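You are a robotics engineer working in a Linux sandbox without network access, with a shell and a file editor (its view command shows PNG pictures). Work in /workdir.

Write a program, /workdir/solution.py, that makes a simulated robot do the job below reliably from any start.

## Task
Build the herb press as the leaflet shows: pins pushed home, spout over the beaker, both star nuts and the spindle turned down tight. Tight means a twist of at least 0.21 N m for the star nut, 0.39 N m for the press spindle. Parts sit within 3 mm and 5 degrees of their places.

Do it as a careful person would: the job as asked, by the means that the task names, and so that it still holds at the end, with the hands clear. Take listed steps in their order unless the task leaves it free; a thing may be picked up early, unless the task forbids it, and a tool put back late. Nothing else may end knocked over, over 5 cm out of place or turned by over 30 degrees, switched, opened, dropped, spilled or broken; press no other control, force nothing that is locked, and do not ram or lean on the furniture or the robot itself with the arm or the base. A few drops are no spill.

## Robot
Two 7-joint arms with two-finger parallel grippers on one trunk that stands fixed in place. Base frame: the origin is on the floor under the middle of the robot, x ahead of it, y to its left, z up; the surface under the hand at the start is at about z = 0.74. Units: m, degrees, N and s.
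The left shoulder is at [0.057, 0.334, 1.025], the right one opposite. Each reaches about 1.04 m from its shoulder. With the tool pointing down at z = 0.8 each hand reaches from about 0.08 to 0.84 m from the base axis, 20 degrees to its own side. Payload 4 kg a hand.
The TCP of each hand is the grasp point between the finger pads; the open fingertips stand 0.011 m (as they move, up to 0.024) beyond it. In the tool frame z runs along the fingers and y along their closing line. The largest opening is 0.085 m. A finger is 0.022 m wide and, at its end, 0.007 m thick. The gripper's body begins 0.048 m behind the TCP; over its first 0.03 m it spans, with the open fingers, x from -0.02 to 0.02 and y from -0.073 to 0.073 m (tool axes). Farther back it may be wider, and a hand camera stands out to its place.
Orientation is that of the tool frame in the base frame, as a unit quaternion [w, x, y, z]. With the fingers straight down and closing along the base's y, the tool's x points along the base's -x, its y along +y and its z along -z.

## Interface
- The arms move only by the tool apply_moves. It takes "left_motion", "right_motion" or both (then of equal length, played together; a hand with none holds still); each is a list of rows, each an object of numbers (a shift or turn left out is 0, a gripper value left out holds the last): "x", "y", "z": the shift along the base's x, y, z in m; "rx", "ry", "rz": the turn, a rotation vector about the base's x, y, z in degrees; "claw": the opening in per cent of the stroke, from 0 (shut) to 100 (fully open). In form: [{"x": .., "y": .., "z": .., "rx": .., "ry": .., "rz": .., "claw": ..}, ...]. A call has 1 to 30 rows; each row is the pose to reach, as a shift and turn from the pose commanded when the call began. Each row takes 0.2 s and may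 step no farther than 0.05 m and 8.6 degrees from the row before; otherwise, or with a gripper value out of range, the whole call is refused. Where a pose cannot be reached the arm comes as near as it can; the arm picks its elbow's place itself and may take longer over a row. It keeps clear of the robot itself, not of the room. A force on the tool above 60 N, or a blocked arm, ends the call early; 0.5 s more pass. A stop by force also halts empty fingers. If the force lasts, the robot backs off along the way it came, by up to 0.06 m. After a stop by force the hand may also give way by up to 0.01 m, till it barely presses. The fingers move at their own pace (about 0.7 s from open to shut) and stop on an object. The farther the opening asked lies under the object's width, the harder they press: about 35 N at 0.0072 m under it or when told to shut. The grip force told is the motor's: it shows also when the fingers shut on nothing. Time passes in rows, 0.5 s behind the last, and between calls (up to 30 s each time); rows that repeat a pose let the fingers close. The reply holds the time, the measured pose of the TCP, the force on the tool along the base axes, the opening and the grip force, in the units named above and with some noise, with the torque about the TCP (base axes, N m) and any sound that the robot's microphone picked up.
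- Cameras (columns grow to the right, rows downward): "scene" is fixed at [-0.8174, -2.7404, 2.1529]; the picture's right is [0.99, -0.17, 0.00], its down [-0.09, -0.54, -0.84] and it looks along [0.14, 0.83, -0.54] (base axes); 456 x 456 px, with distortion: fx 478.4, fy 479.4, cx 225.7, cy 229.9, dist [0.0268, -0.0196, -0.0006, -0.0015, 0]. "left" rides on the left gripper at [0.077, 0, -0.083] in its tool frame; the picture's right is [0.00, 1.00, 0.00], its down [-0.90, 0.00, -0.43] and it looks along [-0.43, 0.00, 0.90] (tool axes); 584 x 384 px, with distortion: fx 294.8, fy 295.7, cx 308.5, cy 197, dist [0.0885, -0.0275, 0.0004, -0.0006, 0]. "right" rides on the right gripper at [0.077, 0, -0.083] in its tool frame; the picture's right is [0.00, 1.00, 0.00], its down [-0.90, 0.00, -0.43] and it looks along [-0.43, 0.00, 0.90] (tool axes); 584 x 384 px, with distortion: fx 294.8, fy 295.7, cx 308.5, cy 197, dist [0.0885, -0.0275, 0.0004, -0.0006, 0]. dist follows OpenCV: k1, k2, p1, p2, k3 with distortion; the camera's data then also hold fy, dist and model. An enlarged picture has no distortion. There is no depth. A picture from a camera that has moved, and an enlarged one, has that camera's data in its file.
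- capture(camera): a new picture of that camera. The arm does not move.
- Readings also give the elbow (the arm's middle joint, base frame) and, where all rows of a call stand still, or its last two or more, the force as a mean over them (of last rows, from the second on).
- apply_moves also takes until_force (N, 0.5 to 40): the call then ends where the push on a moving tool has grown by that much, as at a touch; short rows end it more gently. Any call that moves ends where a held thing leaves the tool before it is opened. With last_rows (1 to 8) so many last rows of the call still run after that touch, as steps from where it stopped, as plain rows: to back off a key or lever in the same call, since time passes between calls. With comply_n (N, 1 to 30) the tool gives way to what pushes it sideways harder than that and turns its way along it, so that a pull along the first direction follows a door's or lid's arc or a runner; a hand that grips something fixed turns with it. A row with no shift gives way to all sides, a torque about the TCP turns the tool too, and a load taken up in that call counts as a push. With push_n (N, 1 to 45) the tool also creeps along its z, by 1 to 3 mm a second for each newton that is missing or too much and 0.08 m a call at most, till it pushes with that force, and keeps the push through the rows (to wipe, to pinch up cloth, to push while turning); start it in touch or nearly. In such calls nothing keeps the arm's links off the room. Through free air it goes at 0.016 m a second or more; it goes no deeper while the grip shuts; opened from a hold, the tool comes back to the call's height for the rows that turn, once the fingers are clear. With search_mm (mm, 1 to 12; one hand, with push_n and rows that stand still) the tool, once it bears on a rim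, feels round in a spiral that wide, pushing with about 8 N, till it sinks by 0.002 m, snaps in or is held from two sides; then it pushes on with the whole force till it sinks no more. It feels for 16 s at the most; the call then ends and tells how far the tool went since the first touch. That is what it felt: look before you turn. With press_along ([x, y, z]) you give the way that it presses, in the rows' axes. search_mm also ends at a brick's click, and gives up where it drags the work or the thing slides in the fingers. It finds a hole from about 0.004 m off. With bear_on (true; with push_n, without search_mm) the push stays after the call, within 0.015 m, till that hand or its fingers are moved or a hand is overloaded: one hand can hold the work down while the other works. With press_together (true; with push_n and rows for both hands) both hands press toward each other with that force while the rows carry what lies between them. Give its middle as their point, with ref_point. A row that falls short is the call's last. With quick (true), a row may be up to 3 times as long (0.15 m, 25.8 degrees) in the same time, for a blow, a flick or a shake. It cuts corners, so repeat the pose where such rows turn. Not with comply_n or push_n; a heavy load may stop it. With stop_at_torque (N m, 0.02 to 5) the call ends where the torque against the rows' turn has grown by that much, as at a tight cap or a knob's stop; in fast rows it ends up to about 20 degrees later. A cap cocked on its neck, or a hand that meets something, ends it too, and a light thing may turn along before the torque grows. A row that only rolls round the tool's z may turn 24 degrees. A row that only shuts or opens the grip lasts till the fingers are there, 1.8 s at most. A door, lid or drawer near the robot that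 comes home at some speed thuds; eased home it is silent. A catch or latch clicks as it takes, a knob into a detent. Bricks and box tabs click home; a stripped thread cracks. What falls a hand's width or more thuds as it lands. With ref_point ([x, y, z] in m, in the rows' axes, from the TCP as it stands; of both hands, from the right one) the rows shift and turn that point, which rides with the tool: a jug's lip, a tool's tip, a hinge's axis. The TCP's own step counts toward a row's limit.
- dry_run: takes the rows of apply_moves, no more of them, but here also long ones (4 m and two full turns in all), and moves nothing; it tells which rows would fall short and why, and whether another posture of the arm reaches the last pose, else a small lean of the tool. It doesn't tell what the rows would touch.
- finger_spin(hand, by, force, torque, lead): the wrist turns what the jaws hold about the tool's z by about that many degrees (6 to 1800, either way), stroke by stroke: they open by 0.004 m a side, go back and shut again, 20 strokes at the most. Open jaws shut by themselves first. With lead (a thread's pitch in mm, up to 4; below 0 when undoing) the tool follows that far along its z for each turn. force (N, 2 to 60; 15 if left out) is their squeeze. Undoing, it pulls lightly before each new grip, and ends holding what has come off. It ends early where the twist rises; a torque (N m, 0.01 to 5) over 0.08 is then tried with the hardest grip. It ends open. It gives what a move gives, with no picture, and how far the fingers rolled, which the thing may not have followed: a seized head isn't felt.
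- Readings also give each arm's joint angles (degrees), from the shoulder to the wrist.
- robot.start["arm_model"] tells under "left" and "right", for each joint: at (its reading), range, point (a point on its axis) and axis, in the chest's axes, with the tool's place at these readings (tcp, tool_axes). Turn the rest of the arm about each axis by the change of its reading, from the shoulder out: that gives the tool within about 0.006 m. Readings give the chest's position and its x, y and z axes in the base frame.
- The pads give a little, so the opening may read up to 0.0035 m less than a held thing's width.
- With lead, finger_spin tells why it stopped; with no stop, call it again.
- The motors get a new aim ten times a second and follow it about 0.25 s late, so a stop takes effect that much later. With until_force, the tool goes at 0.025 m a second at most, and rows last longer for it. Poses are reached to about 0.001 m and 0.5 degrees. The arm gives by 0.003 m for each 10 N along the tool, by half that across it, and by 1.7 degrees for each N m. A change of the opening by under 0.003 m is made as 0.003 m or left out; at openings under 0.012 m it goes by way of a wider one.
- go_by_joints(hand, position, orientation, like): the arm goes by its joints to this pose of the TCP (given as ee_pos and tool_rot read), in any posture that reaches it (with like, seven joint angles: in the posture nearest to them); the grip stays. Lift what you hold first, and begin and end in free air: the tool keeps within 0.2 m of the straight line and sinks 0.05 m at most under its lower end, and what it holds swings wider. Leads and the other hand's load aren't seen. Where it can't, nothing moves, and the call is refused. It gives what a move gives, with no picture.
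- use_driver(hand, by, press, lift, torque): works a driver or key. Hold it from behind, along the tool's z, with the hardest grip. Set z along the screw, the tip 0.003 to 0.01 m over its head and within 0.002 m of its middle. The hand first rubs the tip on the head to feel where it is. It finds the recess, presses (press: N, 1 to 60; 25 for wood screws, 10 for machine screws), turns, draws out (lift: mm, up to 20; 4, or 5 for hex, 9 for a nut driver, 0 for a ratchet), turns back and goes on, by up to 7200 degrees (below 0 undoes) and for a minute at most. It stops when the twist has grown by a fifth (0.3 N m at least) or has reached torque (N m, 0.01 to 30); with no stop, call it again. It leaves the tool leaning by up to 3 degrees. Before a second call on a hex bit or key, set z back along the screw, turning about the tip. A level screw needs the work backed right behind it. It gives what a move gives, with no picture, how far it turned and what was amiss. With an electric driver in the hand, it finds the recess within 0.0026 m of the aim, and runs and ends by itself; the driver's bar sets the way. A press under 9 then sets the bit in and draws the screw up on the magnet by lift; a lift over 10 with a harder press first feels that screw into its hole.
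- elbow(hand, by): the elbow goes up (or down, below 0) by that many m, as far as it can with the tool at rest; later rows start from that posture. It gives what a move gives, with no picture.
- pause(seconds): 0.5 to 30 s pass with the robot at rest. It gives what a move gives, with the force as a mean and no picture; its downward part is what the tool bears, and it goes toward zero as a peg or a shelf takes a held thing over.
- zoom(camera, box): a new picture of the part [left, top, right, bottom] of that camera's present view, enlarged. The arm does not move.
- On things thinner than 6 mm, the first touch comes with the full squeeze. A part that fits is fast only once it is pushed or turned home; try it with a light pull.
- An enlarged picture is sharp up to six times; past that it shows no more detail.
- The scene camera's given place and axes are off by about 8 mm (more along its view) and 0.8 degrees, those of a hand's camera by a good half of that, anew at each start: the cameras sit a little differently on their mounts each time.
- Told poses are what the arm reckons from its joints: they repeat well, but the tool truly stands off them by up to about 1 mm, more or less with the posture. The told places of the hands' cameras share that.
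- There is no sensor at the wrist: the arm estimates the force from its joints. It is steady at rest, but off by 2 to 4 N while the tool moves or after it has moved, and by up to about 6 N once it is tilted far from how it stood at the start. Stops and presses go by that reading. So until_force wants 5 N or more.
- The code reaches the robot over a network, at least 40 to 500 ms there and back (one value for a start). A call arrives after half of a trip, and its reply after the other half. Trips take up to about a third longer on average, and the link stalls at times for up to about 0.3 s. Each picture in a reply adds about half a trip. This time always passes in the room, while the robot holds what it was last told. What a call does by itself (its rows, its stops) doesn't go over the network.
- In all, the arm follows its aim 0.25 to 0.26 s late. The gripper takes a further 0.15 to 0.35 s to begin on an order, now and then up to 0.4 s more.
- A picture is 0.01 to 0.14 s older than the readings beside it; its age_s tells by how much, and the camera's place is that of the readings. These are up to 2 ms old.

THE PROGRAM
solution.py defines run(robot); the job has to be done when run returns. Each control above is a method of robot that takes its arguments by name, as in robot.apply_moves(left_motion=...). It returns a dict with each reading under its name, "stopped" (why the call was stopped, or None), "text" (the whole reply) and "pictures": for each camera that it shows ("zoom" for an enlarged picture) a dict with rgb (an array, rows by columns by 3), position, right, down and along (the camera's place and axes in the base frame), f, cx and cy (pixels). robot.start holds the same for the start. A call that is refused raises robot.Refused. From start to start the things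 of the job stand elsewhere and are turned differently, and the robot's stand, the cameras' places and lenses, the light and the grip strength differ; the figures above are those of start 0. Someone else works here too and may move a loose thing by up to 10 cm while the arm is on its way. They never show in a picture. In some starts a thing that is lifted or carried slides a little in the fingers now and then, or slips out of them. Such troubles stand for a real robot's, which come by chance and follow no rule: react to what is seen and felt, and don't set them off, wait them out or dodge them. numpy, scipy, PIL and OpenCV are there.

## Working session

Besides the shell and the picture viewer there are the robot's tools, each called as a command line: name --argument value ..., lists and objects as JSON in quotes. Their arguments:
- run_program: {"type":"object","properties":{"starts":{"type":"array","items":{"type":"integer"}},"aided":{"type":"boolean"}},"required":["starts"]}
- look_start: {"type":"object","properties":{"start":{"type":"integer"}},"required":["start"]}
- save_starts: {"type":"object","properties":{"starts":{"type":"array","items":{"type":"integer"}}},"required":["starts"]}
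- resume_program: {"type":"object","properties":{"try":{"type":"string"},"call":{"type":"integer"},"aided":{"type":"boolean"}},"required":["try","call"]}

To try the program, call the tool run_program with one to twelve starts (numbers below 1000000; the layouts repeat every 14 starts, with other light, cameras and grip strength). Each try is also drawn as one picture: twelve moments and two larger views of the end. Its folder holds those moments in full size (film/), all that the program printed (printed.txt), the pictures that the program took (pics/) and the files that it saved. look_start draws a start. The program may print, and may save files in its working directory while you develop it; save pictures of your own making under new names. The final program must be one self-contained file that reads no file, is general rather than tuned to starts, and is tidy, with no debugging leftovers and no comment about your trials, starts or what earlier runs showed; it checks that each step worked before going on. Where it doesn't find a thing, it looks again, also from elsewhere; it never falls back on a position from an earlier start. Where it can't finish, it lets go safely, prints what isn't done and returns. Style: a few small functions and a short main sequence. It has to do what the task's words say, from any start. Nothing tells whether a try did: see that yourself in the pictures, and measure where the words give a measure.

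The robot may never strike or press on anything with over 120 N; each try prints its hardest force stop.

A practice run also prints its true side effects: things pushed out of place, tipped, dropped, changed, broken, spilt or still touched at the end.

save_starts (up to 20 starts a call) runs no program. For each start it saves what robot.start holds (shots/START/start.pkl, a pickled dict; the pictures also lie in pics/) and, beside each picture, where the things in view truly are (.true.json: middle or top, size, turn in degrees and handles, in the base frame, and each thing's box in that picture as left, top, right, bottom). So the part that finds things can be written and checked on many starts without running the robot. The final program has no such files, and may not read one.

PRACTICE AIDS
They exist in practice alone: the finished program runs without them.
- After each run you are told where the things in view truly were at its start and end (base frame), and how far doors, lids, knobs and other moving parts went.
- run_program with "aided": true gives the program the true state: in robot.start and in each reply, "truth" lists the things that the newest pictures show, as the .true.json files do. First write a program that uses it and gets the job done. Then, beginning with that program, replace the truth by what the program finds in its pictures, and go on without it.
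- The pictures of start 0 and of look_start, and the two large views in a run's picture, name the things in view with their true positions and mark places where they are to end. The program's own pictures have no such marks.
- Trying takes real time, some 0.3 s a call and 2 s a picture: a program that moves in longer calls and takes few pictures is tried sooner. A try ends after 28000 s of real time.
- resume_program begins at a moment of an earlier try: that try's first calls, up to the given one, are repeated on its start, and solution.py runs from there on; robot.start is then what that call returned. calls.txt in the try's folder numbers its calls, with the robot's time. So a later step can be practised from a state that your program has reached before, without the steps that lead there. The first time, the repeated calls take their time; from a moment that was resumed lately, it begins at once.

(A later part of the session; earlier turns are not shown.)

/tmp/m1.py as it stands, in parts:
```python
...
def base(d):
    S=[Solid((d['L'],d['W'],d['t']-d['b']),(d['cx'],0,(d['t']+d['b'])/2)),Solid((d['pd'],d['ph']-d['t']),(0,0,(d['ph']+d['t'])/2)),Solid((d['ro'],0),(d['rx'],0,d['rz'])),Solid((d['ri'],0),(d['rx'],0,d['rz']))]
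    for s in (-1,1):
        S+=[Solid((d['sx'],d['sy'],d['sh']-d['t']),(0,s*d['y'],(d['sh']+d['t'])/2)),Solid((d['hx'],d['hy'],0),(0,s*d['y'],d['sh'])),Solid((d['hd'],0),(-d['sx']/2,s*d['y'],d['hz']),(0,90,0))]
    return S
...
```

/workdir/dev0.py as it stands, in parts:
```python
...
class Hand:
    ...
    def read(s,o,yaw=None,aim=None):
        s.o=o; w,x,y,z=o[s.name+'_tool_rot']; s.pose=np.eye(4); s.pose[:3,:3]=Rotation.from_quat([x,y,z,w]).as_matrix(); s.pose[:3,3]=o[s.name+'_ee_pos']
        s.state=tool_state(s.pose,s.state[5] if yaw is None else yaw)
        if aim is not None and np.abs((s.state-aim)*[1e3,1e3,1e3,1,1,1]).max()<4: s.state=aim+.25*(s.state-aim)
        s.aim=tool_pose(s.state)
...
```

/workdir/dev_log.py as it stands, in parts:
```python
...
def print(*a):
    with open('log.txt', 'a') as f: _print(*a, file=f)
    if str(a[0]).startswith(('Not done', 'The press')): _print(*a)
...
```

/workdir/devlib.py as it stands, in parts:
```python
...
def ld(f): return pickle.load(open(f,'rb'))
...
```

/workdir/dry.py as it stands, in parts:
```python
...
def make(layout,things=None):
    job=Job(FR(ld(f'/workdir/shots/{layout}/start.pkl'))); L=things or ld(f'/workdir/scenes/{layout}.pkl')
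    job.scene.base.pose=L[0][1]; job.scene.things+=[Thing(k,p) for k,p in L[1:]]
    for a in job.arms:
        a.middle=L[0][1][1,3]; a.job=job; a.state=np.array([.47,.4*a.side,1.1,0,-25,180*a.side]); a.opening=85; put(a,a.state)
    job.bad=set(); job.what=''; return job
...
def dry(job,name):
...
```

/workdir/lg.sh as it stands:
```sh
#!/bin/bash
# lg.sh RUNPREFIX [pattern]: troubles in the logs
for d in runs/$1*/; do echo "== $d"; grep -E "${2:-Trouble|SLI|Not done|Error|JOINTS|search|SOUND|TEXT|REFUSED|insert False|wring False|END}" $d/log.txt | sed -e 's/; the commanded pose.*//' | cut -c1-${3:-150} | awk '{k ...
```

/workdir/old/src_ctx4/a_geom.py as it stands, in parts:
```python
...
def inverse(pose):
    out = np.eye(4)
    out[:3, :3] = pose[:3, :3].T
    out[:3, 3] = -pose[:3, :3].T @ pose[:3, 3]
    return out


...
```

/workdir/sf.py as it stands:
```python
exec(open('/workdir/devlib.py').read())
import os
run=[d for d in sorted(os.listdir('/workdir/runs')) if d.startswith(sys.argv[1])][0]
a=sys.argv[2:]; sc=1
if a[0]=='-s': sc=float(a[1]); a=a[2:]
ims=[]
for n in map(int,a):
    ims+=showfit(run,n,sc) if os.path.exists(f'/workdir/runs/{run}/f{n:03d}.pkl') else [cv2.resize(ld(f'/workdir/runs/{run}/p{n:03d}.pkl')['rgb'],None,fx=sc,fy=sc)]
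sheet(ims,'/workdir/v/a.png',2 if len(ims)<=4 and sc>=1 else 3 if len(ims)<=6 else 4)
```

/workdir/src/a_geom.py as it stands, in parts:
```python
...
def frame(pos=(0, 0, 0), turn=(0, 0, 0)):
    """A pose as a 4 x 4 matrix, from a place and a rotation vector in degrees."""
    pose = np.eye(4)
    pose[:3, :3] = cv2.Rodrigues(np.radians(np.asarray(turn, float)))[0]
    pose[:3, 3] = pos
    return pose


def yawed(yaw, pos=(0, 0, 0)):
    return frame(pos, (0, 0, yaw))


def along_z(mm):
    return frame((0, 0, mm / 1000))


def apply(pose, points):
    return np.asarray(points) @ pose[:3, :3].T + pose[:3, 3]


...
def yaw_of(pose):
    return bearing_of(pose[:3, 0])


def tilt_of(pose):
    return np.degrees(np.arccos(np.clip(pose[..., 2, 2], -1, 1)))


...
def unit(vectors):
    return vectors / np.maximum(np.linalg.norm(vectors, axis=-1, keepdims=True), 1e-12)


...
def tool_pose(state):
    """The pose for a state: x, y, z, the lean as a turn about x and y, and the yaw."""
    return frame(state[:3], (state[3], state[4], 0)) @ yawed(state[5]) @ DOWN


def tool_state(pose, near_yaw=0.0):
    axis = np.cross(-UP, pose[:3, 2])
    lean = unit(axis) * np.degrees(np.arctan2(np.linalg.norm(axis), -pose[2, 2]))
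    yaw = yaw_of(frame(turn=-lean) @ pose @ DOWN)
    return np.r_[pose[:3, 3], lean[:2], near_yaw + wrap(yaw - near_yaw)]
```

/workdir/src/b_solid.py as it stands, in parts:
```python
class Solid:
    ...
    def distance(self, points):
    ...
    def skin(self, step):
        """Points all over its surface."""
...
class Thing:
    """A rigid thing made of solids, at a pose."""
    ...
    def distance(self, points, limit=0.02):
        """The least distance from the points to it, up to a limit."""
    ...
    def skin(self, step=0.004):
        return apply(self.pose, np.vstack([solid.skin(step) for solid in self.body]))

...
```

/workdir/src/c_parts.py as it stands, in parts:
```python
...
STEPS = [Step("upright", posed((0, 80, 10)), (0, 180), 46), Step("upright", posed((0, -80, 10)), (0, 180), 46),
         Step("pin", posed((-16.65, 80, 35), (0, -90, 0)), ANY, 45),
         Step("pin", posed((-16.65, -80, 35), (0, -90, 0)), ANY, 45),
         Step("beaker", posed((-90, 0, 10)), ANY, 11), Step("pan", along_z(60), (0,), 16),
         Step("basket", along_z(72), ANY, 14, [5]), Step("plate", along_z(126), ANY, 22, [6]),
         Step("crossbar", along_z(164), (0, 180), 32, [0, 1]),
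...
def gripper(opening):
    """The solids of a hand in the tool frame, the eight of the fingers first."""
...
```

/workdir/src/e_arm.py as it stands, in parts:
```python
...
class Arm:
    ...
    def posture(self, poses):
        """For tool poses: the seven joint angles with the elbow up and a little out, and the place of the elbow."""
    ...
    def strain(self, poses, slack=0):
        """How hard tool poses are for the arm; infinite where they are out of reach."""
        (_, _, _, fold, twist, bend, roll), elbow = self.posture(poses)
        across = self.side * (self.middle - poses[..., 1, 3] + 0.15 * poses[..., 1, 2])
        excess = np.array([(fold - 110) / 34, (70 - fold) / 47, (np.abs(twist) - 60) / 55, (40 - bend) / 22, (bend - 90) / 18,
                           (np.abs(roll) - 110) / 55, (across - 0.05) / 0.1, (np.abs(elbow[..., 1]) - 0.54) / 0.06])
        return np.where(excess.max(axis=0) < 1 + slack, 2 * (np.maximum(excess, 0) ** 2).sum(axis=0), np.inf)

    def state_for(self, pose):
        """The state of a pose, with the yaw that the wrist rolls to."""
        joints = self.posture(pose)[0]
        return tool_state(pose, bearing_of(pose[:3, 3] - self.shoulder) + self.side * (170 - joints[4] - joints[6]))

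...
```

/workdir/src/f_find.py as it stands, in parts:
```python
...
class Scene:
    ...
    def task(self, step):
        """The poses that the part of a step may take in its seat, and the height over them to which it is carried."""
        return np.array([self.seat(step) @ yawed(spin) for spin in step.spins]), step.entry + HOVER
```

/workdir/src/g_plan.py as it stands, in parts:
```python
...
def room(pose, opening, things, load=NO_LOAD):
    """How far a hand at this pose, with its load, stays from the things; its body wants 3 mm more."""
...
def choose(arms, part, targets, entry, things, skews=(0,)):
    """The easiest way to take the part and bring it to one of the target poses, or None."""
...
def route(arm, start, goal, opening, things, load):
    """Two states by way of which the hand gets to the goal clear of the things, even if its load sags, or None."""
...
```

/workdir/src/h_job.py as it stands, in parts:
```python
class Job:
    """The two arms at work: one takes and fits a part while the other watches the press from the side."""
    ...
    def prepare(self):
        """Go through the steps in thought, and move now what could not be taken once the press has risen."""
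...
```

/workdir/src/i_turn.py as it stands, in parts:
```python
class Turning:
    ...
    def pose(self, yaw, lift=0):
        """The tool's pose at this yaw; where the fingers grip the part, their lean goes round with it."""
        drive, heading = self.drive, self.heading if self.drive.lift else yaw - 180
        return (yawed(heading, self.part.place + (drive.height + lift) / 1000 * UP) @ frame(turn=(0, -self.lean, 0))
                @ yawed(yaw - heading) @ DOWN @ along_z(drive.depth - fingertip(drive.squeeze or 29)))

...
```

```bash
cd /workdir; ./lg.sh 034 "Trouble|SLI|Not done|Error|JOINTS|search|SOUND|TEXT|REFUSED|insert False|wring False" 130 | head -50; grep -h "wring True" runs/034*/log.txt | cut -d' ' -f7- | awk '{print $1,$(NF-5),$(NF-4),$(NF-3),$(NF-2),$NF}' | sort | column -c 160; grep -vE "found|mounts" runs/034_start66/log.txt | head -28 | cut -c1-170
```

```text
== runs/034_start57/
[c404 t619 p92] SLID basket [-1.6 -0.1  7.1 -0.2  0.6 -0. ] t since lift 17
[c490 t748 p112] SLIP crossbar at [405. 364. 773.] from [404. 364. 740.] w 0.0 t since lift 2
Trouble: the crossbar has slipped out of the fingers.
[c1019 t1738 p165]  wring False nut 0.40 0.50 0.30 0.32 0.36 0.59 0.40 0.45 w 28.8
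[c1216 t2165 p182]  wring False spindle 0.55 0.51 0.50 0.52 0.55 0.56 0.52 0.76 w 48.1
== runs/034_start58/
[c608 t975 p139]  wring False nut -0.10 0.00 0.08 -0.02 -0.02 0.01 0.06 -0.03 w 28.3
[c788 t1364 p148] SLID nut [-2.  -0.1  0.7 -0.1  5.1 -0.1] t since lift 18
[c931 t1644 p158]  wring False nut 0.02 -0.11 0.08 -0.11 0.02 0.08 0.08 0.02 w 28.3
== runs/034_start60/
Trouble: the pan is not where it was.
[c699 t1124 p139]  wring False nut 0.04 0.04 0.08 0.00 -0.08 -0.13 -0.14 -0.11 w 28.4
== runs/034_start61/
[c172 t282 p31] SLID upright [-3.6 -0.3  4.   0.1  0.7  0. ] t since lift 6
[c184 t296 p35] SLID upright [ 3.6  0.2 -3.8  0.2 -0.5  0.2] t since lift 19
[c548 t838 p129] SLID nut [-2.   0.   0.5 -0.1  5.7  0.1] t since lift 12
[c577 t888 p139] search ["left joints allow a turn about the tool's z of: [210.0, -200.0]", 'the left tool went since the first to
[c672 t1066 p143]  wring False nut 0.18 0.14 0.23 0.32 0.28 0.25 0.10 0.05 w 28.4
== runs/034_start62/
[c348 t572 p77] SLIP pan at [ 667. -300.  834.] from [ 667. -301.  740.] w 0.0 t since lift 9
Trouble: the pan has slipped out of the fingers.
[c502 t853 p110] SLIP plate at [ 440. -112.  786.] from [ 441. -111.  740.] w 0.0 t since lift 3
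Trouble: the plate has slipped out of the fingers.
[c1132 t2035 p189] stop {'push_n': 8, 'search_mm': 3} stopped in row 8 (left hand): it sank and bears again, or is held from two s
== runs/034_start63/
== runs/034_start64/
[c573 t895 p133] SLID nut [-1.6 -0.2  0.2 -0.2  5.1 -0. ] t since lift 16
[c793 t1311 p154] SLID nut [-2.  -0.2  0.4 -0.1  6.4 -0. ] t since lift 18
Trouble: there is no free way for the left hand.
[c1084 t1856 p179]  wring False nut 0.32 0.49 0.25 0.55 0.39 0.45 0.35 0.39 w 29.3
[c1159 t1965 p196] stop {'push_n': 8, 'search_mm': 3} stopped in row 8 (left hand): it sank and bears again, or is held from two s
== runs/034_start66/
Trouble: the left arm was stopped: stopped in row 8 (left hand): the force on the tool passed its limit at 75 N (the readings are 
[c234 t502 p36] SLID spindle [-7.3  0.1  1.8  0.5 28.8 -0.6] t since lift 7
Trouble: the left arm does not reach.
[c307 t658 p49] SLID spindle [-8.2  0.1  1.8  0.2 28.2 -0.4] t since lift 8
[c376 t814 p62] SLID spindle [-8.3 -0.2 -1.5 -0.2 30.4  0.6] t since lift 8
Trouble: the spindle is not where it was.
Trouble: not seen: rest.
Trouble: the upright is not where it was.
Trouble: no hand can take the upright as it lies.
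Not done: upright, upright, pin, pin, beaker, pan, basket, plate, crossbar, nut, nut, spindle
[c117 t235 p16]  confirm 0.80 [-0.9 -0.5  0.   0.   0.   0.2] w16.4
[c120 t240 p17]  confirm 0.77 [-0.1 -0.1  0.   0.   0.  -0. ] w16.4
[c124 t247 p18]  confirm 0.71 [ 1.2  0.2  0.   0.   0.  -0.3] w4.0
[c149 t297 p23]  confirm 0.80 [ 0.2 -0.1  0.  -0.  -0.   0.2] w16.0
[c149 t297 p23] RELOCATED pan [ 786.8  -191.35] -> [ 514.63 -165.5 ] cpu 24
[c165 t347 p23] stop {} stopped in row 8 (left hand): the force on the tool passed its limit at 75 N (the readings are from after the stop); the commanded pose is now the
[c165 t347 p23] FAILED in relocate : the left arm was stopped: stopped in row 8 (left hand): the force on the tool passed its limit at 75 N (the readings are from after t
Trouble: the left arm was stopped: stopped in row 8 (left hand): the force on the tool passed its limit at 75 N (the readings are from after the stop); the commanded pose
[c222 t481 p32]  confirm 0.71 [ 0.1  0.1 -1.  -0.2 -0.   1.5] w27.9
[c225 t487 p33]  confirm 0.66 [ 0.  -0.2  0.  -0.1 -0.   0.7] w27.9
[c229 t495 p34]  confirm 0.88 [ 0.  -0.6  0.1 -0.4 -0.   1.1] w15.6
[c234 t502 p36] SLID spindle [-7.3  0.1  1.8  0.5 28.8 -0.6] t since lift 7
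[c235 t505 p36] FAILED in relocate : the left arm does not reach 
Trouble: the left arm does not reach.
[c295 t638 p45]  confirm 0.74 [ 0.1 -0.8 -0.2 -0.7 -0.1  0.8] w27.2
[c298 t643 p46]  confirm 0.71 [ 0.   0.  -0.1  0.   0.   0.9] w27.2
[c302 t650 p47]  confirm 0.82 [-0.   0.2  0.4  0.1  0.   0. ] w15.6
[c307 t658 p49] SLID spindle [-8.2  0.1  1.8  0.2 28.2 -0.4] t since lift 8
[c308 t662 p49] FAILED in relocate : the left arm does not reach 
Trouble: the left arm does not reach.
[c364 t795 p58]  confirm 0.73 [ 0.1  0.3 -1.2 -0.2 -0.  -0.6] w27.6
[c367 t799 p59]  confirm 0.79 [ 0.  -0.1 -0.1  0.   0.   2.1] w27.6
[c371 t806 p60]  confirm 0.86 [ 0.  -0.1 -0.1 -0.3 -0.   1. ] w15.6
[c376 t814 p62] SLID spindle [-8.3 -0.2 -1.5 -0.2 30.4  0.6] t since lift 8
[c377 t818 p62] FAILED in relocate : the left arm does not reach 
Trouble: the left arm does not reach.
[c437 t957 p71] FAILED in confirm : the spindle is not where it was {'spindle': 0.32}
[c437 t957 p71] FAILED in relocate : the spindle is not where it was bash: column: command not found
```

```bash
cd /workdir && grep -h "wring True" runs/034*/log.txt | cut -d' ' -f7- | sort | cut -c1-60; grep -B6 -A3 "no free way" runs/034_start64/log.txt | head -12 | cut -c1-160; sed -n '148,167p' runs/034_start66/calls.txt | tr '\n' ';'; python3 sf.py 034_start66 24 25 26 27
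```

```text
nut -0.01 0.07 0.06 0.13 0.43 0.39 0.52 0.54 w 28.8
nut -0.09 0.07 0.44 0.41 0.54 0.39 0.60 0.55 w 28.4
nut -0.21 -0.15 0.16 0.36 0.47 0.38 0.49 0.54 w 28.7
nut 0.09 0.12 0.04 0.11 -0.04 0.40 0.55 0.50 w 28.8
nut 0.10 0.03 0.07 0.07 0.18 0.39 0.62 0.58 w 28.7
nut 0.14 0.14 0.13 0.21 0.01 0.23 0.55 0.53 w 28.7
nut 0.17 0.49 0.19 0.48 0.39 0.35 0.66 0.65 w 28.8
nut 0.19 0.33 0.22 0.36 0.43 0.38 0.46 0.51 w 28.7
nut 0.21 0.14 0.23 0.23 0.25 0.12 0.61 0.71 w 28.7
nut 0.31 0.32 0.24 0.30 0.40 0.41 0.54 0.63 w 28.9
nut 0.35 0.39 0.20 -0.25 -0.11 0.28 0.53 0.50 w 28.8
nut 0.36 0.59 0.40 0.45 -0.12 0.05 0.19 0.78 w 28.8
nut 0.48 0.35 0.41 0.40 0.40 0.40 0.52 0.64 w 28.8
nut 0.49 0.27 0.28 0.37 0.28 0.27 0.65 0.62 w 28.9
spindle 0.01 0.02 0.35 0.75 0.28 -0.18 0.86 0.76 w 54.5
spindle 0.02 0.20 0.33 0.55 0.64 0.65 0.70 0.70 w 51.2
spindle 0.05 0.13 -0.03 0.02 0.36 0.55 0.74 1.01 w 51.2
spindle 0.10 0.09 0.17 0.45 0.07 0.54 0.72 0.72 w 48.0
spindle 0.52 0.55 0.56 0.52 0.76 0.52 0.72 0.86 w 48.1
spindle 0.59 0.58 0.61 0.61 0.62 0.60 0.66 0.68 w 52.0
spindle 0.60 0.65 0.58 -0.07 -0.19 0.81 -0.03 0.98 w 55.1
[c761 t1265 p147]  observe 0.83 base 0.91 [-0.1 -0.2  0.9  0.8 -0.3  1.8] base [598.79 -48.51] 0.29
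[c761 t1265 p147] PLAN nut left w 28.8 [403.86 145.98] [-4. 11. 18.] [ -9.  -8. 135.] cost 4.6 cpu 0.4
[c771 t1283 p148]  confirm 0.69 [-0.3  0.1  0.   0.   0.  -0. ] w42.0
[c774 t1287 p149]  confirm 0.83 [-0.1  0.5  2.  -0.7  1.5  0.1] w42.0
[c778 t1293 p150]  confirm 0.67 [ 0.7 -0.5  0.   0.   0.  -0.3] w28.4
[c793 t1311 p154] SLID nut [-2.  -0.2  0.4 -0.1  6.4 -0. ] t since lift 18
[c793 t1311 p154] FAILED in mount : there is no free way for the left hand 
Trouble: there is no free way for the left hand.
[c852 t1400 p164] found 3s base(597,-48) leaflet(893,-61) rest(599,267) cradle(427,-377) spindle(470,456) nut(404,147)
[c852 t1400 p164] PLAN nut left w 28.8 [404.93 147.07] [-12.   3.  78.] [ -8.  -8. 135.] cost 4.9 cpu 0.4
[c866 t1428 p165]  confirm 0.68 [-0.6  0.2  0.   0.   0.  -0.3] w40.5
148 297.3 s pause;149 297.8 s zoom;150 316.9 s apply_moves;151 319.1 s apply_moves;152 321.5 s apply_moves;153 323.9 s apply_moves;154 325.9 s go_by_joints;155 328.2 s apply_moves;156 330.2 s apply_moves;157 332.1 s go_by_joints;158 334.2 s apply_moves;159 335.2 s apply_moves;160 336.4 s apply_moves;161 338.7 s apply_moves;162 340.9 s apply_moves;163 343.3 s apply_moves;164 345.3 s go_by_joints;165 347.7 s apply_moves;166 349.8 s apply_moves;167 351.6 s apply_moves;
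```

View /workdir/v/a.png

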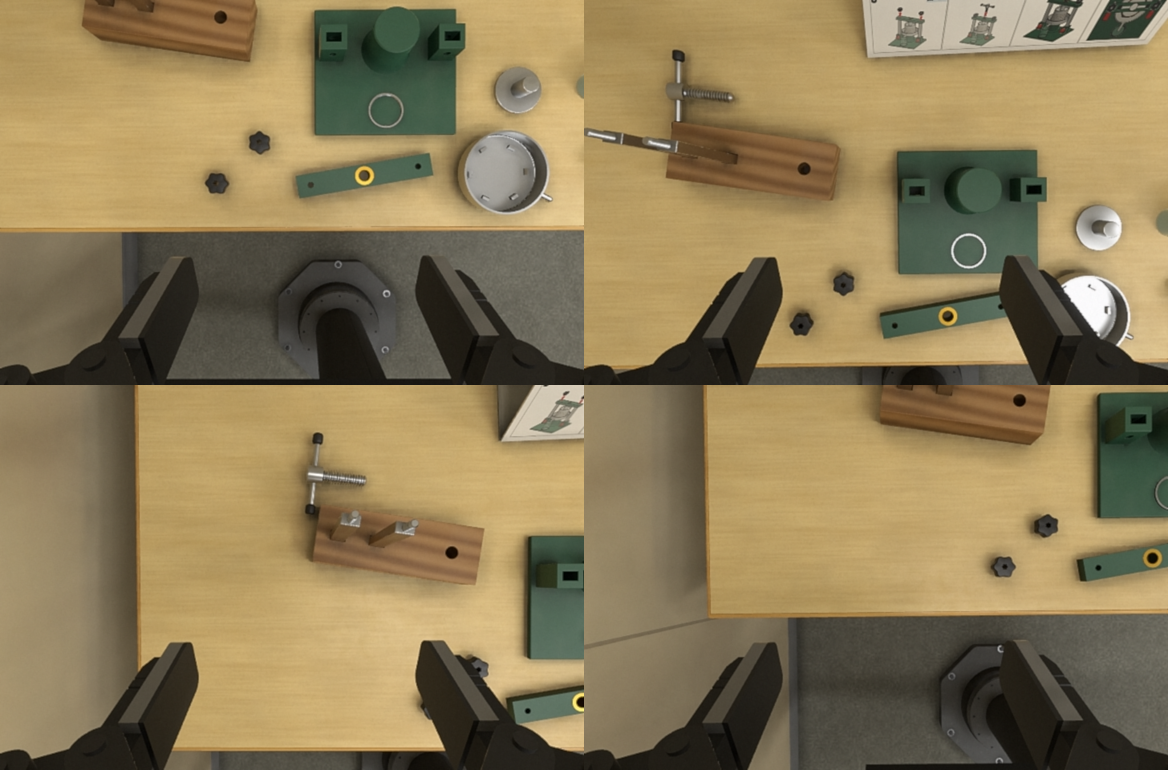

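```bash
cd /workdir && grep "found" runs/034_start66/log.txt | head -6 | sed -E 's/(leaflet|cradle|basket|plate|pin|beaker|nut|crossbar)\([^)]*\) ?//g'; grep -E "force on the tool" runs/034_start66/log.txt | head -1 | cut -c1-400; cat > /tmp/x.py <<'E'
exec(open('/workdir/dry.py').read().split("if __name__")[0])
f=ld('runs/034_start66/f023.pkl'); L=f['others']+f['after']; job=make(10,L); S=job.scene
_r=route
def ap(job,arm,goal,opening=None,_a=Job.approach):
    _a(job,arm,goal,opening); print(arm.name,'via',arm.state.round(3),'goal',goal.round(3),[(t.kind,round(room(tool_pose(goal),28,[t])*1000)) for t in S.things if room(tool_pose(goal),28,[t])<.017],arm.posture(tool_pose(goal))[0].round())
Job.approach=ap; job.what='prep'; job.prepare()
E
python3 /tmp/x.py
```

```text
[c105 t185 p15] found 21s base(697,0) rest(740,310) pan(786,-191) upright(745,339) upright(753,394) spindle(840,348) 
[c210 t430 p31] found 6s base(697,0) rest(741,310) pan(514,-165) upright(744,340) upright(753,394) spindle(839,349)
[c283 t587 p44] found 6s base(697,0) rest(741,310) pan(514,-164) upright(745,339) upright(753,394) spindle(852,348)
[c352 t740 p57] found 7s base(697,0) rest(741,310) pan(514,-164) upright(744,340) upright(753,394) spindle(868,352)
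[c424 t901 p70] found 7s base(697,0) rest(741,310) pan(514,-165) upright(745,339) upright(753,394) spindle(889,349)
[c484 t1039 p79] found 64s base(697,0) pan(513,-164) upright(825,325) upright(430,56) spindle(887,350)
[c165 t347 p23] stop {} stopped in row 8 (left hand): the force on the tool passed its limit at 75 N (the readings are from after the stop); the commanded pose is now the measured one
   prep           spindle  left  w15 cost 13.8 [840. 349.] [  2. -26. 172.] [37. 30. 47.  3.] -> [603. 256.] [  2. -26. 172.] [105.  89.  29. -70.]
right via [   0.59   -0.28    1.04   23.49   -8.55 -290.  ] goal [   0.59   -0.28    1.04   23.49   -8.55 -290.  ] [] [ -34.   32.  -43.   77.   -2.   68. -112.]
left via [  0.74   0.42   0.95   1.73 -26.21 172.42] goal [  0.86   0.42   0.83   1.73 -26.21 172.42] [('upright', 0)] [-16.  64. -28.  48.  31.  46.  -0.]
left via [  0.65   0.41   0.85   1.73 -26.21 172.42] goal [  0.65   0.33   0.82   1.73 -26.21 172.42] [('spindle', 15)] [-25.  46. -41. 104.  76.  31. -58.]
```

```bash
cd /workdir && for s in 58 61 64; do grep -A2 "SLID nut" runs/034_start$s/log.txt | head -3 | cut -c1-110; done; grep -B1 -A8 "c57[0-7] " runs/034_start61/log.txt | head -12 | cut -c1-200; cat > /tmp/x.py <<'E'
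exec(open('/workdir/dry.py').read().split("if __name__")[0])
d=ld('runs/034_start64/t153.pkl'); job=make(8,d['others']); S=job.scene; arm=job.arms[0]; part=Thing('nut',d['after']); grasp=inverse(part.pose)@d['tool']
print(tool_state(d['tool']).round(3),arm.posture(d['tool'])[0].round(),arm.strain(d['tool']),tilt_of(d['before']),tilt_of(d['after']))
g=yawed(yaw_of(d['before']),np.r_[d['before'][:2,3],.74+.187+.021])@grasp; print(arm.state_for(g).round(3),tool_state(d['tool']),arm.posture(g)[0].round(),arm.strain(g,.06),arm.state_for(d['tool']))
print(ld('runs/034_start64/p153.pkl')['tool'][:3,3])
E
python3 /tmp/x.py
```

```text
[c788 t1364 p148] SLID nut [-2.  -0.1  0.7 -0.1  5.1 -0.1] t since lift 18
[c800 t1383 p152]  observe 0.72 base 0.96 [ 0.9  0.5  0.8  2.7 -4.6  0. ] base [649.22 100.86] 0.15
[c805 t1388 p154]  observe 0.74 base 0.93 [-0.   0.2 -0.2  0.2 -0.5  0.1] base [649.3  100.72] 0.1
[c548 t838 p129] SLID nut [-2.   0.   0.5 -0.1  5.7  0.1] t since lift 12
[c559 t851 p133]  observe 0.65 base 0.93 [ 0.4 -0.4  0.1 -0.7 -1.6 -0. ] base [599.04 -48.64] 0.15
[c564 t856 p135]  observe 0.68 base 0.93 [ 0.6 -0.  -0.3 -1.1 -2.4  0.1] base [598.71 -48.93] 0.24
[c573 t895 p133] SLID nut [-1.6 -0.2  0.2 -0.2  5.1 -0. ] t since lift 16
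[c584 t908 p137]  observe 0.67 base 0.95 [-0.8  0.4 -0.5  1.   1.9  0.2] base [599.2  -48.77] 0.21
[c589 t912 p139]  observe 0.68 base 0.93 [-0.4  0.   0.1  0.6  1.8  0.1] base [598.83 -48.97] 0.16
[c569 t861 p137]  observe 0.68 base 0.94 [ 0.5  1.  -0.1 -0.2 -0.5  0. ] base [599.21 -48.9 ] 0.1
[c574 t865 p139]  observe 0.67 base 0.94 [-0.2  0.6  0.3  0.9  1.4  0. ] base [598.98 -48.63] 0.17
[c577 t888 p139] search ["left joints allow a turn about the tool's z of: [210.0, -200.0]", 'the left tool went since the first touch: [-0.001, -0.0021, -0.0042]']
[c577 t888 p139]  insert True [ 0.1  1.9  0.3  0.4  0.2 -0.4] F [-2.8  1.7  6.6]
[c584 t897 p141]  observe 0.83 base 0.91 [ 0.9 -0.1  1.3  0.5 -1.  -0.4] base [598.69 -48.63] 0.17
[c584 t897 p141] SEATED nut [ -0.   -0.9   1.3   1.1   1.6 179.2] cpu 9
[c592 t906 p143]  observe 0.82 base 0.92 [-0.4 -0.6 -0.3  0.4 -0.3  0.1] base [598.97 -48.79] 0.22
[c652 t1041 p143] stop {'stop_at_torque': 0.4} stopped in row 5 (left hand): the torque grew by the amount asked; the commanded pose is now the measured one
[c672 t1066 p143]  wring False nut 0.18 0.14 0.23 0.32 0.28 0.25 0.10 0.05 w 28.4
[c749 t1257 p143] stop {'stop_at_torque': 0.4} stopped in row 6 (left hand): the torque grew by the amount asked; the commanded pose is now the measured one
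[c759 t1269 p143]  wring True nut 0.48 0.35 0.41 0.40 0.40 0.40 0.52 0.64 w 28.8
[c759 t1269 p143] TIGHT nut left lean 0 over floor 0.7
[  0.54   0.02   0.98  -8.11  -8.35 135.69] [  8.  35. -41.  80.  25.  62.  -6.] 0.0 0.11115976866014685 6.454902434739741
[  0.54   0.02   0.98  -3.59  -3.75 135.66] [  0.54   0.02   0.98  -8.11  -8.35 135.69] [ 13.  39. -38.  71.  24.  72.  -5.] 0.0 [  0.54   0.02   0.98  -8.11  -8.35 135.69]
[0.54 0.02 0.98]
```

```bash
cd /workdir && cat >> /tmp/x.py <<'E'
print([(t.kind,(t.place*1000).round()) for t in S.things if t.kind in('nut','base','crossbar')], part.place*1000)
for s in (0,1):
  seat=S.base.pose@STEPS[9+s].seat; tgt=yawed(yaw_of(d['before']),seat[:3,3])@along_z(21); goal=arm.state_for(tgt@grasp); start=arm.state_for(d['tool']); load=apply(inverse(d['tool']),part.skin())
  print(goal*[1000,1000,1000,1,1,1],[room(tool_pose(x),28,S.things,load) for x in (start,goal)],route(arm,start,goal,28,S.things,load))
print([(p[:3,3],w) for p,w in ld('runs/034_start64/p153.pkl')['screens']])
E
python3 /tmp/x.py | tail -6
```

```text
[0.54 0.02 0.98]
[('base', array([599., -49., 741.])), ('crossbar', array([600., -48., 906.])), ('nut', array([599.,  31., 922.]))] [540.03  20.49 949.15]
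[597.71  32.48 976.31  -3.59  -3.75 135.66] [0.017, np.float64(0.0068078330475045655)] [[  0.54   0.02   0.98  -8.11  -8.35 135.69]
 [  0.54   0.03   0.98  -3.59  -3.75 135.66]]
[ 598.54 -127.52  976.62   -3.59   -3.75  135.66] [0.017, np.float64(0.016013907563302607)] None
[(array([0.54, 0.02, 0.98]), 28), (array([ 0.5 , -0.34,  1.04]), 85)]
```

```bash
cd /workdir && cat >> /tmp/x.py <<'E'
for dz in (0,.03,.06,-.02):
    P=tool_pose(goal+[0,0,dz,0,0,0]); print(dz,arm.posture(P)[0].round(),arm.posture(P)[1].round(2),arm.strain(P,.06))
for a in job.arms: print(choose([a],Thing('nut',yawed(0,(.404,.146,.74))),*S.task(STEPS[10]),S.things)[:1] if choose([a],Thing('nut',yawed(0,(.404,.146,.74))),*S.task(STEPS[10]),S.things) else None)
E
python3 /tmp/x.py | tail -6
```

```text
0 [ 37.  62. -26.  18.  24.  96.  -0.] [0.36 0.11 1.22] inf
0.03 [  40.   67. -137.    0.  136.  108.    4.] [0.36 0.08 1.19] inf
0.06 [ 40.  65. -67.   0.  67. 110.   4.] [0.35 0.08 1.2 ] inf
-0.02 [ 35.  61. -27.  24.  24.  92.  -2.] [0.36 0.12 1.23] 2.0232739436743
(np.float64(4.593098543614025),)
(np.float64(9.984798537916014),)
```

```bash
cd /workdir && cp solution.py old/sol_034.py && cat > solution.py <<'E'
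import pickle
def run(robot):
    s = robot.start
    print(s['text'][:260]); print(s['left_ee_pos'], s['left_tool_rot'], s['left_joint angles'], s['left_force'], s['left_elbow'], s['left_gripper_width'])
    pickle.dump({k: s[k] for k in ('left_ee_pos', 'left_tool_rot')}, open('s.pkl', 'wb'))
    robot.capture(camera='right')
E
```

```text
(no output)
```

resume_program --try "034_start66" --call 165

```text
start 66: the program ran to its end; ended at 348 s after 1 calls; force stops 1, the hardest at 75 N; side effects: none; picture: runs/035_start66/film.png
truly, at the start (base frame, m): locking pin middle [0.53, -0.341, 0.757], turned -65.0 degrees; steel upright middle [0.746, 0.34, 0.838], turned -99.0 degrees; locking pin middle [0.554, -0.392, 0.757], turned -65.0 degrees; small beaker middle [0.646, -0.31, 0.765], turned 28.0 degrees; juice pan middle [0.804, -0.19, 0.756], turned 93.0 degrees; perforated basket middle [0.664, -0.408, 0.775], turned 25.0 degrees; pressure plate middle [0.64, -0.2, 0.756], turned -47.0 degrees; press crossbar middle [0.512, 0.033, 0.748], turned 100.0 degrees; star nut middle [0.501, 0.25, 0.75], turned 59.0 degrees; star nut middle [0.561, 0.187, 0.75], turned 149.0 degrees; press spindle middle [0.846, 0.393, 0.751], turned 174.0 degrees; herb press base middle [0.666, 0.0, 0.774], turned -90.0 degrees; pin cradle middle [0.537, -0.37, 0.749], turned -64.0 degrees; drilled rest middle [0.742, 0.31, 0.76], turned -99.0 degrees
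truly, at the end (base frame, m): steel upright middle [0.756, 0.395, 0.838], turned -99.0 degrees; steel upright middle [0.746, 0.34, 0.838], turned -99.0 degrees; small beaker middle [0.646, -0.31, 0.765], turned 28.0 degrees; juice pan middle [0.507, -0.18, 0.756], turned -27.0 degrees; perforated basket middle [0.664, -0.408, 0.775], turned 25.0 degrees; pressure plate middle [0.64, -0.2, 0.756], turned -47.0 degrees; press crossbar middle [0.512, 0.033, 0.748], turned 100.0 degrees; star nut middle [0.501, 0.25, 0.75], turned 59.0 degrees; star nut middle [0.561, 0.187, 0.75], turned 149.0 degrees; press spindle middle [0.845, 0.394, 0.751], turned 174.0 degrees; drilled rest middle [0.742, 0.31, 0.76], turned -99.0 degrees; pin cradle middle [0.537, -0.37, 0.749], turned -64.0 degrees; herb press base middle [0.666, 0.0, 0.774], turned -90.0 degrees
time: 347.7
left_ee_pos: [0.7946, 0.4195, 0.9203]
left_tool_rot: [-0.017, 0.969, -0.059, 0.238]
left_force: [1.5, 0.4, -0.1]
left_moment: [-0.13, 0.14, -0.22]
left_gripper_width: 0.0272
left_finger_force: 0.1
left_joint angles: [-23.9, 51.4, -34.3, 64.4, 33.6,
[0.7946, 0.4195, 0.9203] [-0.017, 0.969, -0.059, 0.238] [-23.9, 51.4, -34.3, 64.4, 33.6, 44.6, -4.6] [1.5, 0.4, -0.1] [0.3558, 0.468, 1.2899] 0.0272
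```

```bash
cd /workdir && cat > /tmp/x.py <<'E'
exec(open('/workdir/dry.py').read().split("if __name__")[0])
f=ld('runs/034_start66/f023.pkl'); L=f['others']+f['after']; T=[Thing(k,p) for k,p in L]
P=frame([0.7946,0.4195,0.9203],Rotation.from_quat([.969,-.059,.238,-.017]).as_rotvec(degrees=True)); s=tool_state(P,170); print(s.round(3))
for t in T:
  if t.kind=='upright':
    print(t.place*1000, 'top in tool', (apply(inverse(P),apply(t.pose,(0,0,.18)))*1000).round())
    for k in range(0,5):
      Q=frame(k*.012*unit(np.array([.86,.42,.83])-s[:3]))@P
      print(k,[(i,round(g*1000)) for i,so in enumerate(gripper(27)) if (g:=t.distance(apply(Q,so.skin(.003)),.05))<.02],(apply(inverse(Q),apply(t.pose,(0,0,.18)))*1000).round())
E
python3 /tmp/x.py; ls runs/035_start66/pics runs/035_start66/film
```

```text
[  0.8    0.42   0.92   0.29 -27.62 173.03]
[745.57 339.6  748.  ] top in tool [-30.  84. -30.]
0 [] [-30.  84. -30.]
1 [(10, 19)] [-32.  84. -42.]
2 [(10, 19)] [-33.  84. -54.]
3 [] [-35.  85. -66.]
4 [] [-37.  85. -77.]
[753.8  394.03 748.  ] top in tool [-29.  29. -26.]
0 [(0, 19), (2, 18), (4, 6), (6, 12), (8, 12)] [-29.  29. -26.]
1 [(4, 8), (6, 14), (8, 8), (10, 13)] [-31.  29. -38.]
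2 [(4, 14), (6, 19), (8, 10), (10, 9)] [-33.  30. -50.]
3 [(8, 15), (10, 11)] [-34.  30. -61.]
4 [(10, 13), (14, 12), (16, 18)] [-36.  30. -73.]
runs/035_start66/film:
00_0s.png
01_18s.png
02_37s.png
03_57s.png
04_75s.png
05_98s.png
06_123s.png
07_148s.png
08_178s.png
09_244s.png
10_288s.png
11_348s.png

runs/035_start66/pics:
200_right.json
200_right.png
```

```bash
cd /workdir && ls && cat mk.sh && wc -l src/*.py && cat src/a_geom.py src/b_solid.py
```

```text
__pycache__
collect.py
dev0.py
dev1.py
dev_log.py
devlib.py
drop.py
dry.py
ed.py
find.py
hdr.py
lg.sh
mk.sh
mont.py
mounts.pkl
old
par.sh
phantom.py
pics
runs
scenes
sf.py
shots
solution.py
src
start0
t
top.py
trk.py
tune.py
v
#!/bin/bash
# dev: mk.sh [extra files] -> solution.py = src + extras
cd /workdir
cat src/*.py "$@" > solution.py
python3 -m py_compile solution.py && wc -l solution.py
   77 src/a_geom.py
  137 src/b_solid.py
  120 src/c_parts.py
  140 src/d_vision.py
  152 src/e_arm.py
  165 src/f_find.py
  142 src/g_plan.py
  252 src/h_job.py
  116 src/i_turn.py
 1301 total
from bisect import insort
from collections import Counter, namedtuple
from contextlib import suppress
from functools import lru_cache
from itertools import islice, product

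import cv2
import numpy as np
from numpy.linalg import inv as inverse
from scipy import ndimage
from scipy.spatial.transform import Rotation

TABLE = 0.74
UP = np.array([0.0, 0.0, 1.0])


def frame(pos=(0, 0, 0), turn=(0, 0, 0)):
    """A pose as a 4 x 4 matrix, from a place and a rotation vector in degrees."""
    pose = np.eye(4)
    pose[:3, :3] = cv2.Rodrigues(np.radians(np.asarray(turn, float)))[0]
    pose[:3, 3] = pos
    return pose


def yawed(yaw, pos=(0, 0, 0)):
    return frame(pos, (0, 0, yaw))


def along_z(mm):
    return frame((0, 0, mm / 1000))


def apply(pose, points):
    return np.asarray(points) @ pose[:3, :3].T + pose[:3, 3]


def turn_of(pose):
    return Rotation.from_matrix(pose[:3, :3]).as_rotvec(degrees=True)


def bearing_of(vectors):
    return np.degrees(np.arctan2(vectors[..., 1], vectors[..., 0]))


def yaw_of(pose):
    return bearing_of(pose[:3, 0])


def tilt_of(pose):
    return np.degrees(np.arccos(np.clip(pose[..., 2, 2], -1, 1)))


def wrap(angle, period=360):
    return (angle + period / 2) % period - period / 2


def dot(vectors, others):
    return (vectors * others).sum(axis=-1)


def unit(vectors):
    return vectors / np.maximum(np.linalg.norm(vectors, axis=-1, keepdims=True), 1e-12)


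DOWN = frame(turn=(0, 180, 0))


def tool_pose(state):
    """The pose for a state: x, y, z, the lean as a turn about x and y, and the yaw."""
    return frame(state[:3], (state[3], state[4], 0)) @ yawed(state[5]) @ DOWN


def tool_state(pose, near_yaw=0.0):
    axis = np.cross(-UP, pose[:3, 2])
    lean = unit(axis) * np.degrees(np.arctan2(np.linalg.norm(axis), -pose[2, 2]))
    yaw = yaw_of(frame(turn=-lean) @ pose @ DOWN)
    return np.r_[pose[:3, 3], lean[:2], near_yaw + wrap(yaw - near_yaw)]


class Solid:
    """A box, or a cylinder along its own z. Sizes are in mm. A flat one is only a mark to be seen."""

    def __init__(self, size, at, turn=(0, 0, 0), bore=0, lobes=0, rims=(-1, 1), clear=False):
        self.round = len(size) == 2
        self.half = np.array([size[0], size[-2], size[-1]]) / 2000
        self.pose = frame(np.array(at) / 1000, turn)
        self.back = inverse(self.pose)
        self.bore, self.lobes, self.rims, self.clear = bore / 2000, lobes / 1000, rims, clear
        self.mark, self.extent = size[-1] == 0, np.abs(self.pose[:3, :3]) @ self.half

    def distance(self, points):
        p = apply(self.back, points)
        gaps = np.abs(p) - self.half
        if self.round:
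            radius = np.hypot(p[:, 0], p[:, 1])
            wall = np.maximum(radius - self.half[0], self.bore - radius if self.bore else -1)
            gaps = np.c_[wall, gaps[:, 2]]
        return np.linalg.norm(np.maximum(gaps, 0), axis=1) + np.minimum(gaps.max(axis=1), 0)

    def hides(self, eye, points):
        """Which of the points it screens from the eye; a camera's own housing does not count."""
        start = apply(self.back, eye)
        way = apply(self.back, points) - start
        way[np.abs(way) < 1e-9] = 1e-9
        half = self.half - [self.lobes * 2, self.lobes * 2, 0] - 0.0003
        ends = np.array([(-half - start) / way, (half - start) / way])
        enter = np.maximum(ends.min(axis=0).max(axis=1), 0.03 / np.linalg.norm(way, axis=1))
        leave = np.minimum(ends.max(axis=0).min(axis=1), 1)
        if not self.round:
            return enter < leave
        flat = (way[:, :2] ** 2).sum(axis=1)
        middle = -way[:, :2] @ start[:2] / flat
        miss = start[:2] @ start[:2] - middle ** 2 * flat
        outer, inner = (np.sqrt(np.maximum(r ** 2 - miss, 0) / flat) for r in (half[0], self.bore + 0.0003))
        enter, leave = np.maximum(enter, middle - outer), np.minimum(leave, middle + outer)
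        through_bore = (self.bore > 0) & (enter >= middle - inner) & (leave <= middle + inner)
        return (enter < leave) & ~through_bore

    def edges(self, eye, step):
        """Points on its edges and its outline as seen from the eye, with their directions; fewer along a slender box."""
        curves = []
        radius, _, height = self.half
        if self.round:
            angle = np.linspace(0, 2 * np.pi, max(16, int(2 * np.pi * radius / step)) + 1)
            outer = radius - self.lobes * (1 - np.cos(6 * angle))
            rims = [(outer, height), (self.bore, height)] if 1 in self.rims else []
            rims += [(outer, -height)] if -1 in self.rims and height else []
            curves += [np.c_[r * np.cos(angle), r * np.sin(angle), 0 * angle + z] for r, z in rims if np.any(r)]
            x, y, _ = apply(self.back, eye)
            if np.hypot(x, y) > 1.5 * radius and height and not self.lobes:
                for a in np.arctan2(y, x) + np.array([-1, 1]) * np.arccos(radius / np.hypot(x, y)):
                    ends = [[radius * np.cos(a), radius * np.sin(a), z] for z in (-height, height)]
                    curves.append(np.linspace(*ends, int(2 * height / step) + 3))
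        elif self.rims:
            corners = {(x, y, z) for x in (-1, 1) for y in (-1, 1) for z in ((0,) if self.mark else (-1, 1))}
            for corner in sorted(corners):
                for axis in np.flatnonzero(np.array(corner) < 0):
                    start = corner * self.half
                    end = np.where(np.arange(3) == axis, -start, start)
                    length = 2 * min(self.half[axis], 2 * np.median(self.half))
                    curves.append(np.linspace(start, end, int(length / step) + 3))
        points = np.vstack([(c[1:] + c[:-1]) / 2 for c in curves] + [np.zeros((0, 3))])
        ways = np.vstack([unit(np.diff(c, axis=0)) for c in curves] + [np.zeros((0, 3))])
        return apply(self.pose, points), ways @ self.pose[:3, :3].T

    @lru_cache(None)
    def skin(self, step):
        """Points all over its surface."""
        axes = [np.linspace(-h, h, int(np.ceil(2 * h / step)) + 1) for h in self.half]
        grid = np.stack(np.meshgrid(*axes), axis=-1).reshape(-1, 3)
        grid = grid[np.isclose(np.abs(grid), self.half).any(axis=1)]
        if self.round:
            radius = np.maximum(np.hypot(grid[:, 0], grid[:, 1]), 1e-9)
            wanted = np.maximum(np.abs(grid[:, :2]).max(axis=1), self.bore)
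            grid[:, :2] *= (wanted / radius)[:, None]
        return apply(self.pose, grid)


class Thing:
    """A rigid thing made of solids, at a pose."""

    def __init__(self, kind, pose, solids=None):
        self.kind, self.pose, self.solids = kind, pose, solids or SHAPES[kind]
        self.body = [s for s in self.solids if not s.mark]
        corners = np.array([s.pose[:3, 3] + sign * s.extent for s in self.body for sign in SIDES])
        self.middle, self.radius = (corners.min(axis=0) + corners.max(axis=0)) / 2, np.linalg.norm(np.ptp(corners, axis=0)) / 2

    @property
    def place(self):
        return self.pose[:3, 3]

    @property
    def centre(self):
        return apply(self.pose, self.middle)

    def distance(self, points, limit=0.02):
        """The least distance from the points to it, up to a limit."""
        points = points[np.square(points - self.centre) @ np.ones(3) < (self.radius + limit) ** 2]
        points, gaps = (points - self.place) @ self.pose[:3, :3], [limit]
        for solid in self.body if len(points) else ():
            x, y, z = (np.abs(points - solid.pose[:3, 3]) < solid.extent + limit).T
            if len(near := points[x & y & z]):
                gaps.append(solid.distance(near).min())
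        return min(gaps)

    def skin(self, step=0.004):
        return apply(self.pose, np.vstack([solid.skin(step) for solid in self.body]))

    def gap(self, others):
        """How far it is from the nearest of the others; below zero, how deep it is in one."""
        points = np.vstack([self.skin(), apply(self.pose, self.body[0].pose[:3, 3])])
        return min([0.02] + [other.distance(points) for other in others])

    def hides(self, eye, points):
        back = inverse(self.pose)
        eye, points = apply(back, eye), apply(back, points)
        return np.any([s.hides(eye, points) & (not s.clear) for s in self.body], axis=0)

    def edges(self, eye, step, others=()):
        """Its edge points that the eye can see and their directions, in its own frame."""
        points, ways = [], []
        for solid in self.solids:
            p, w = solid.edges(apply(inverse(self.pose), eye), step)
            keep = np.ones(len(p), bool)
            for other in self.body:
                if other is not solid and not solid.mark:
                    keep &= other.distance(p) > 0.0002
            points.append(p[keep])
            ways.append(w[keep])
        points, ways = np.vstack(points), np.vstack(ways)
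        for thing in (self, *others):
            seen = ~thing.hides(eye, apply(self.pose, points))
            points, ways = points[seen], ways[seen]
        return points, ways
```

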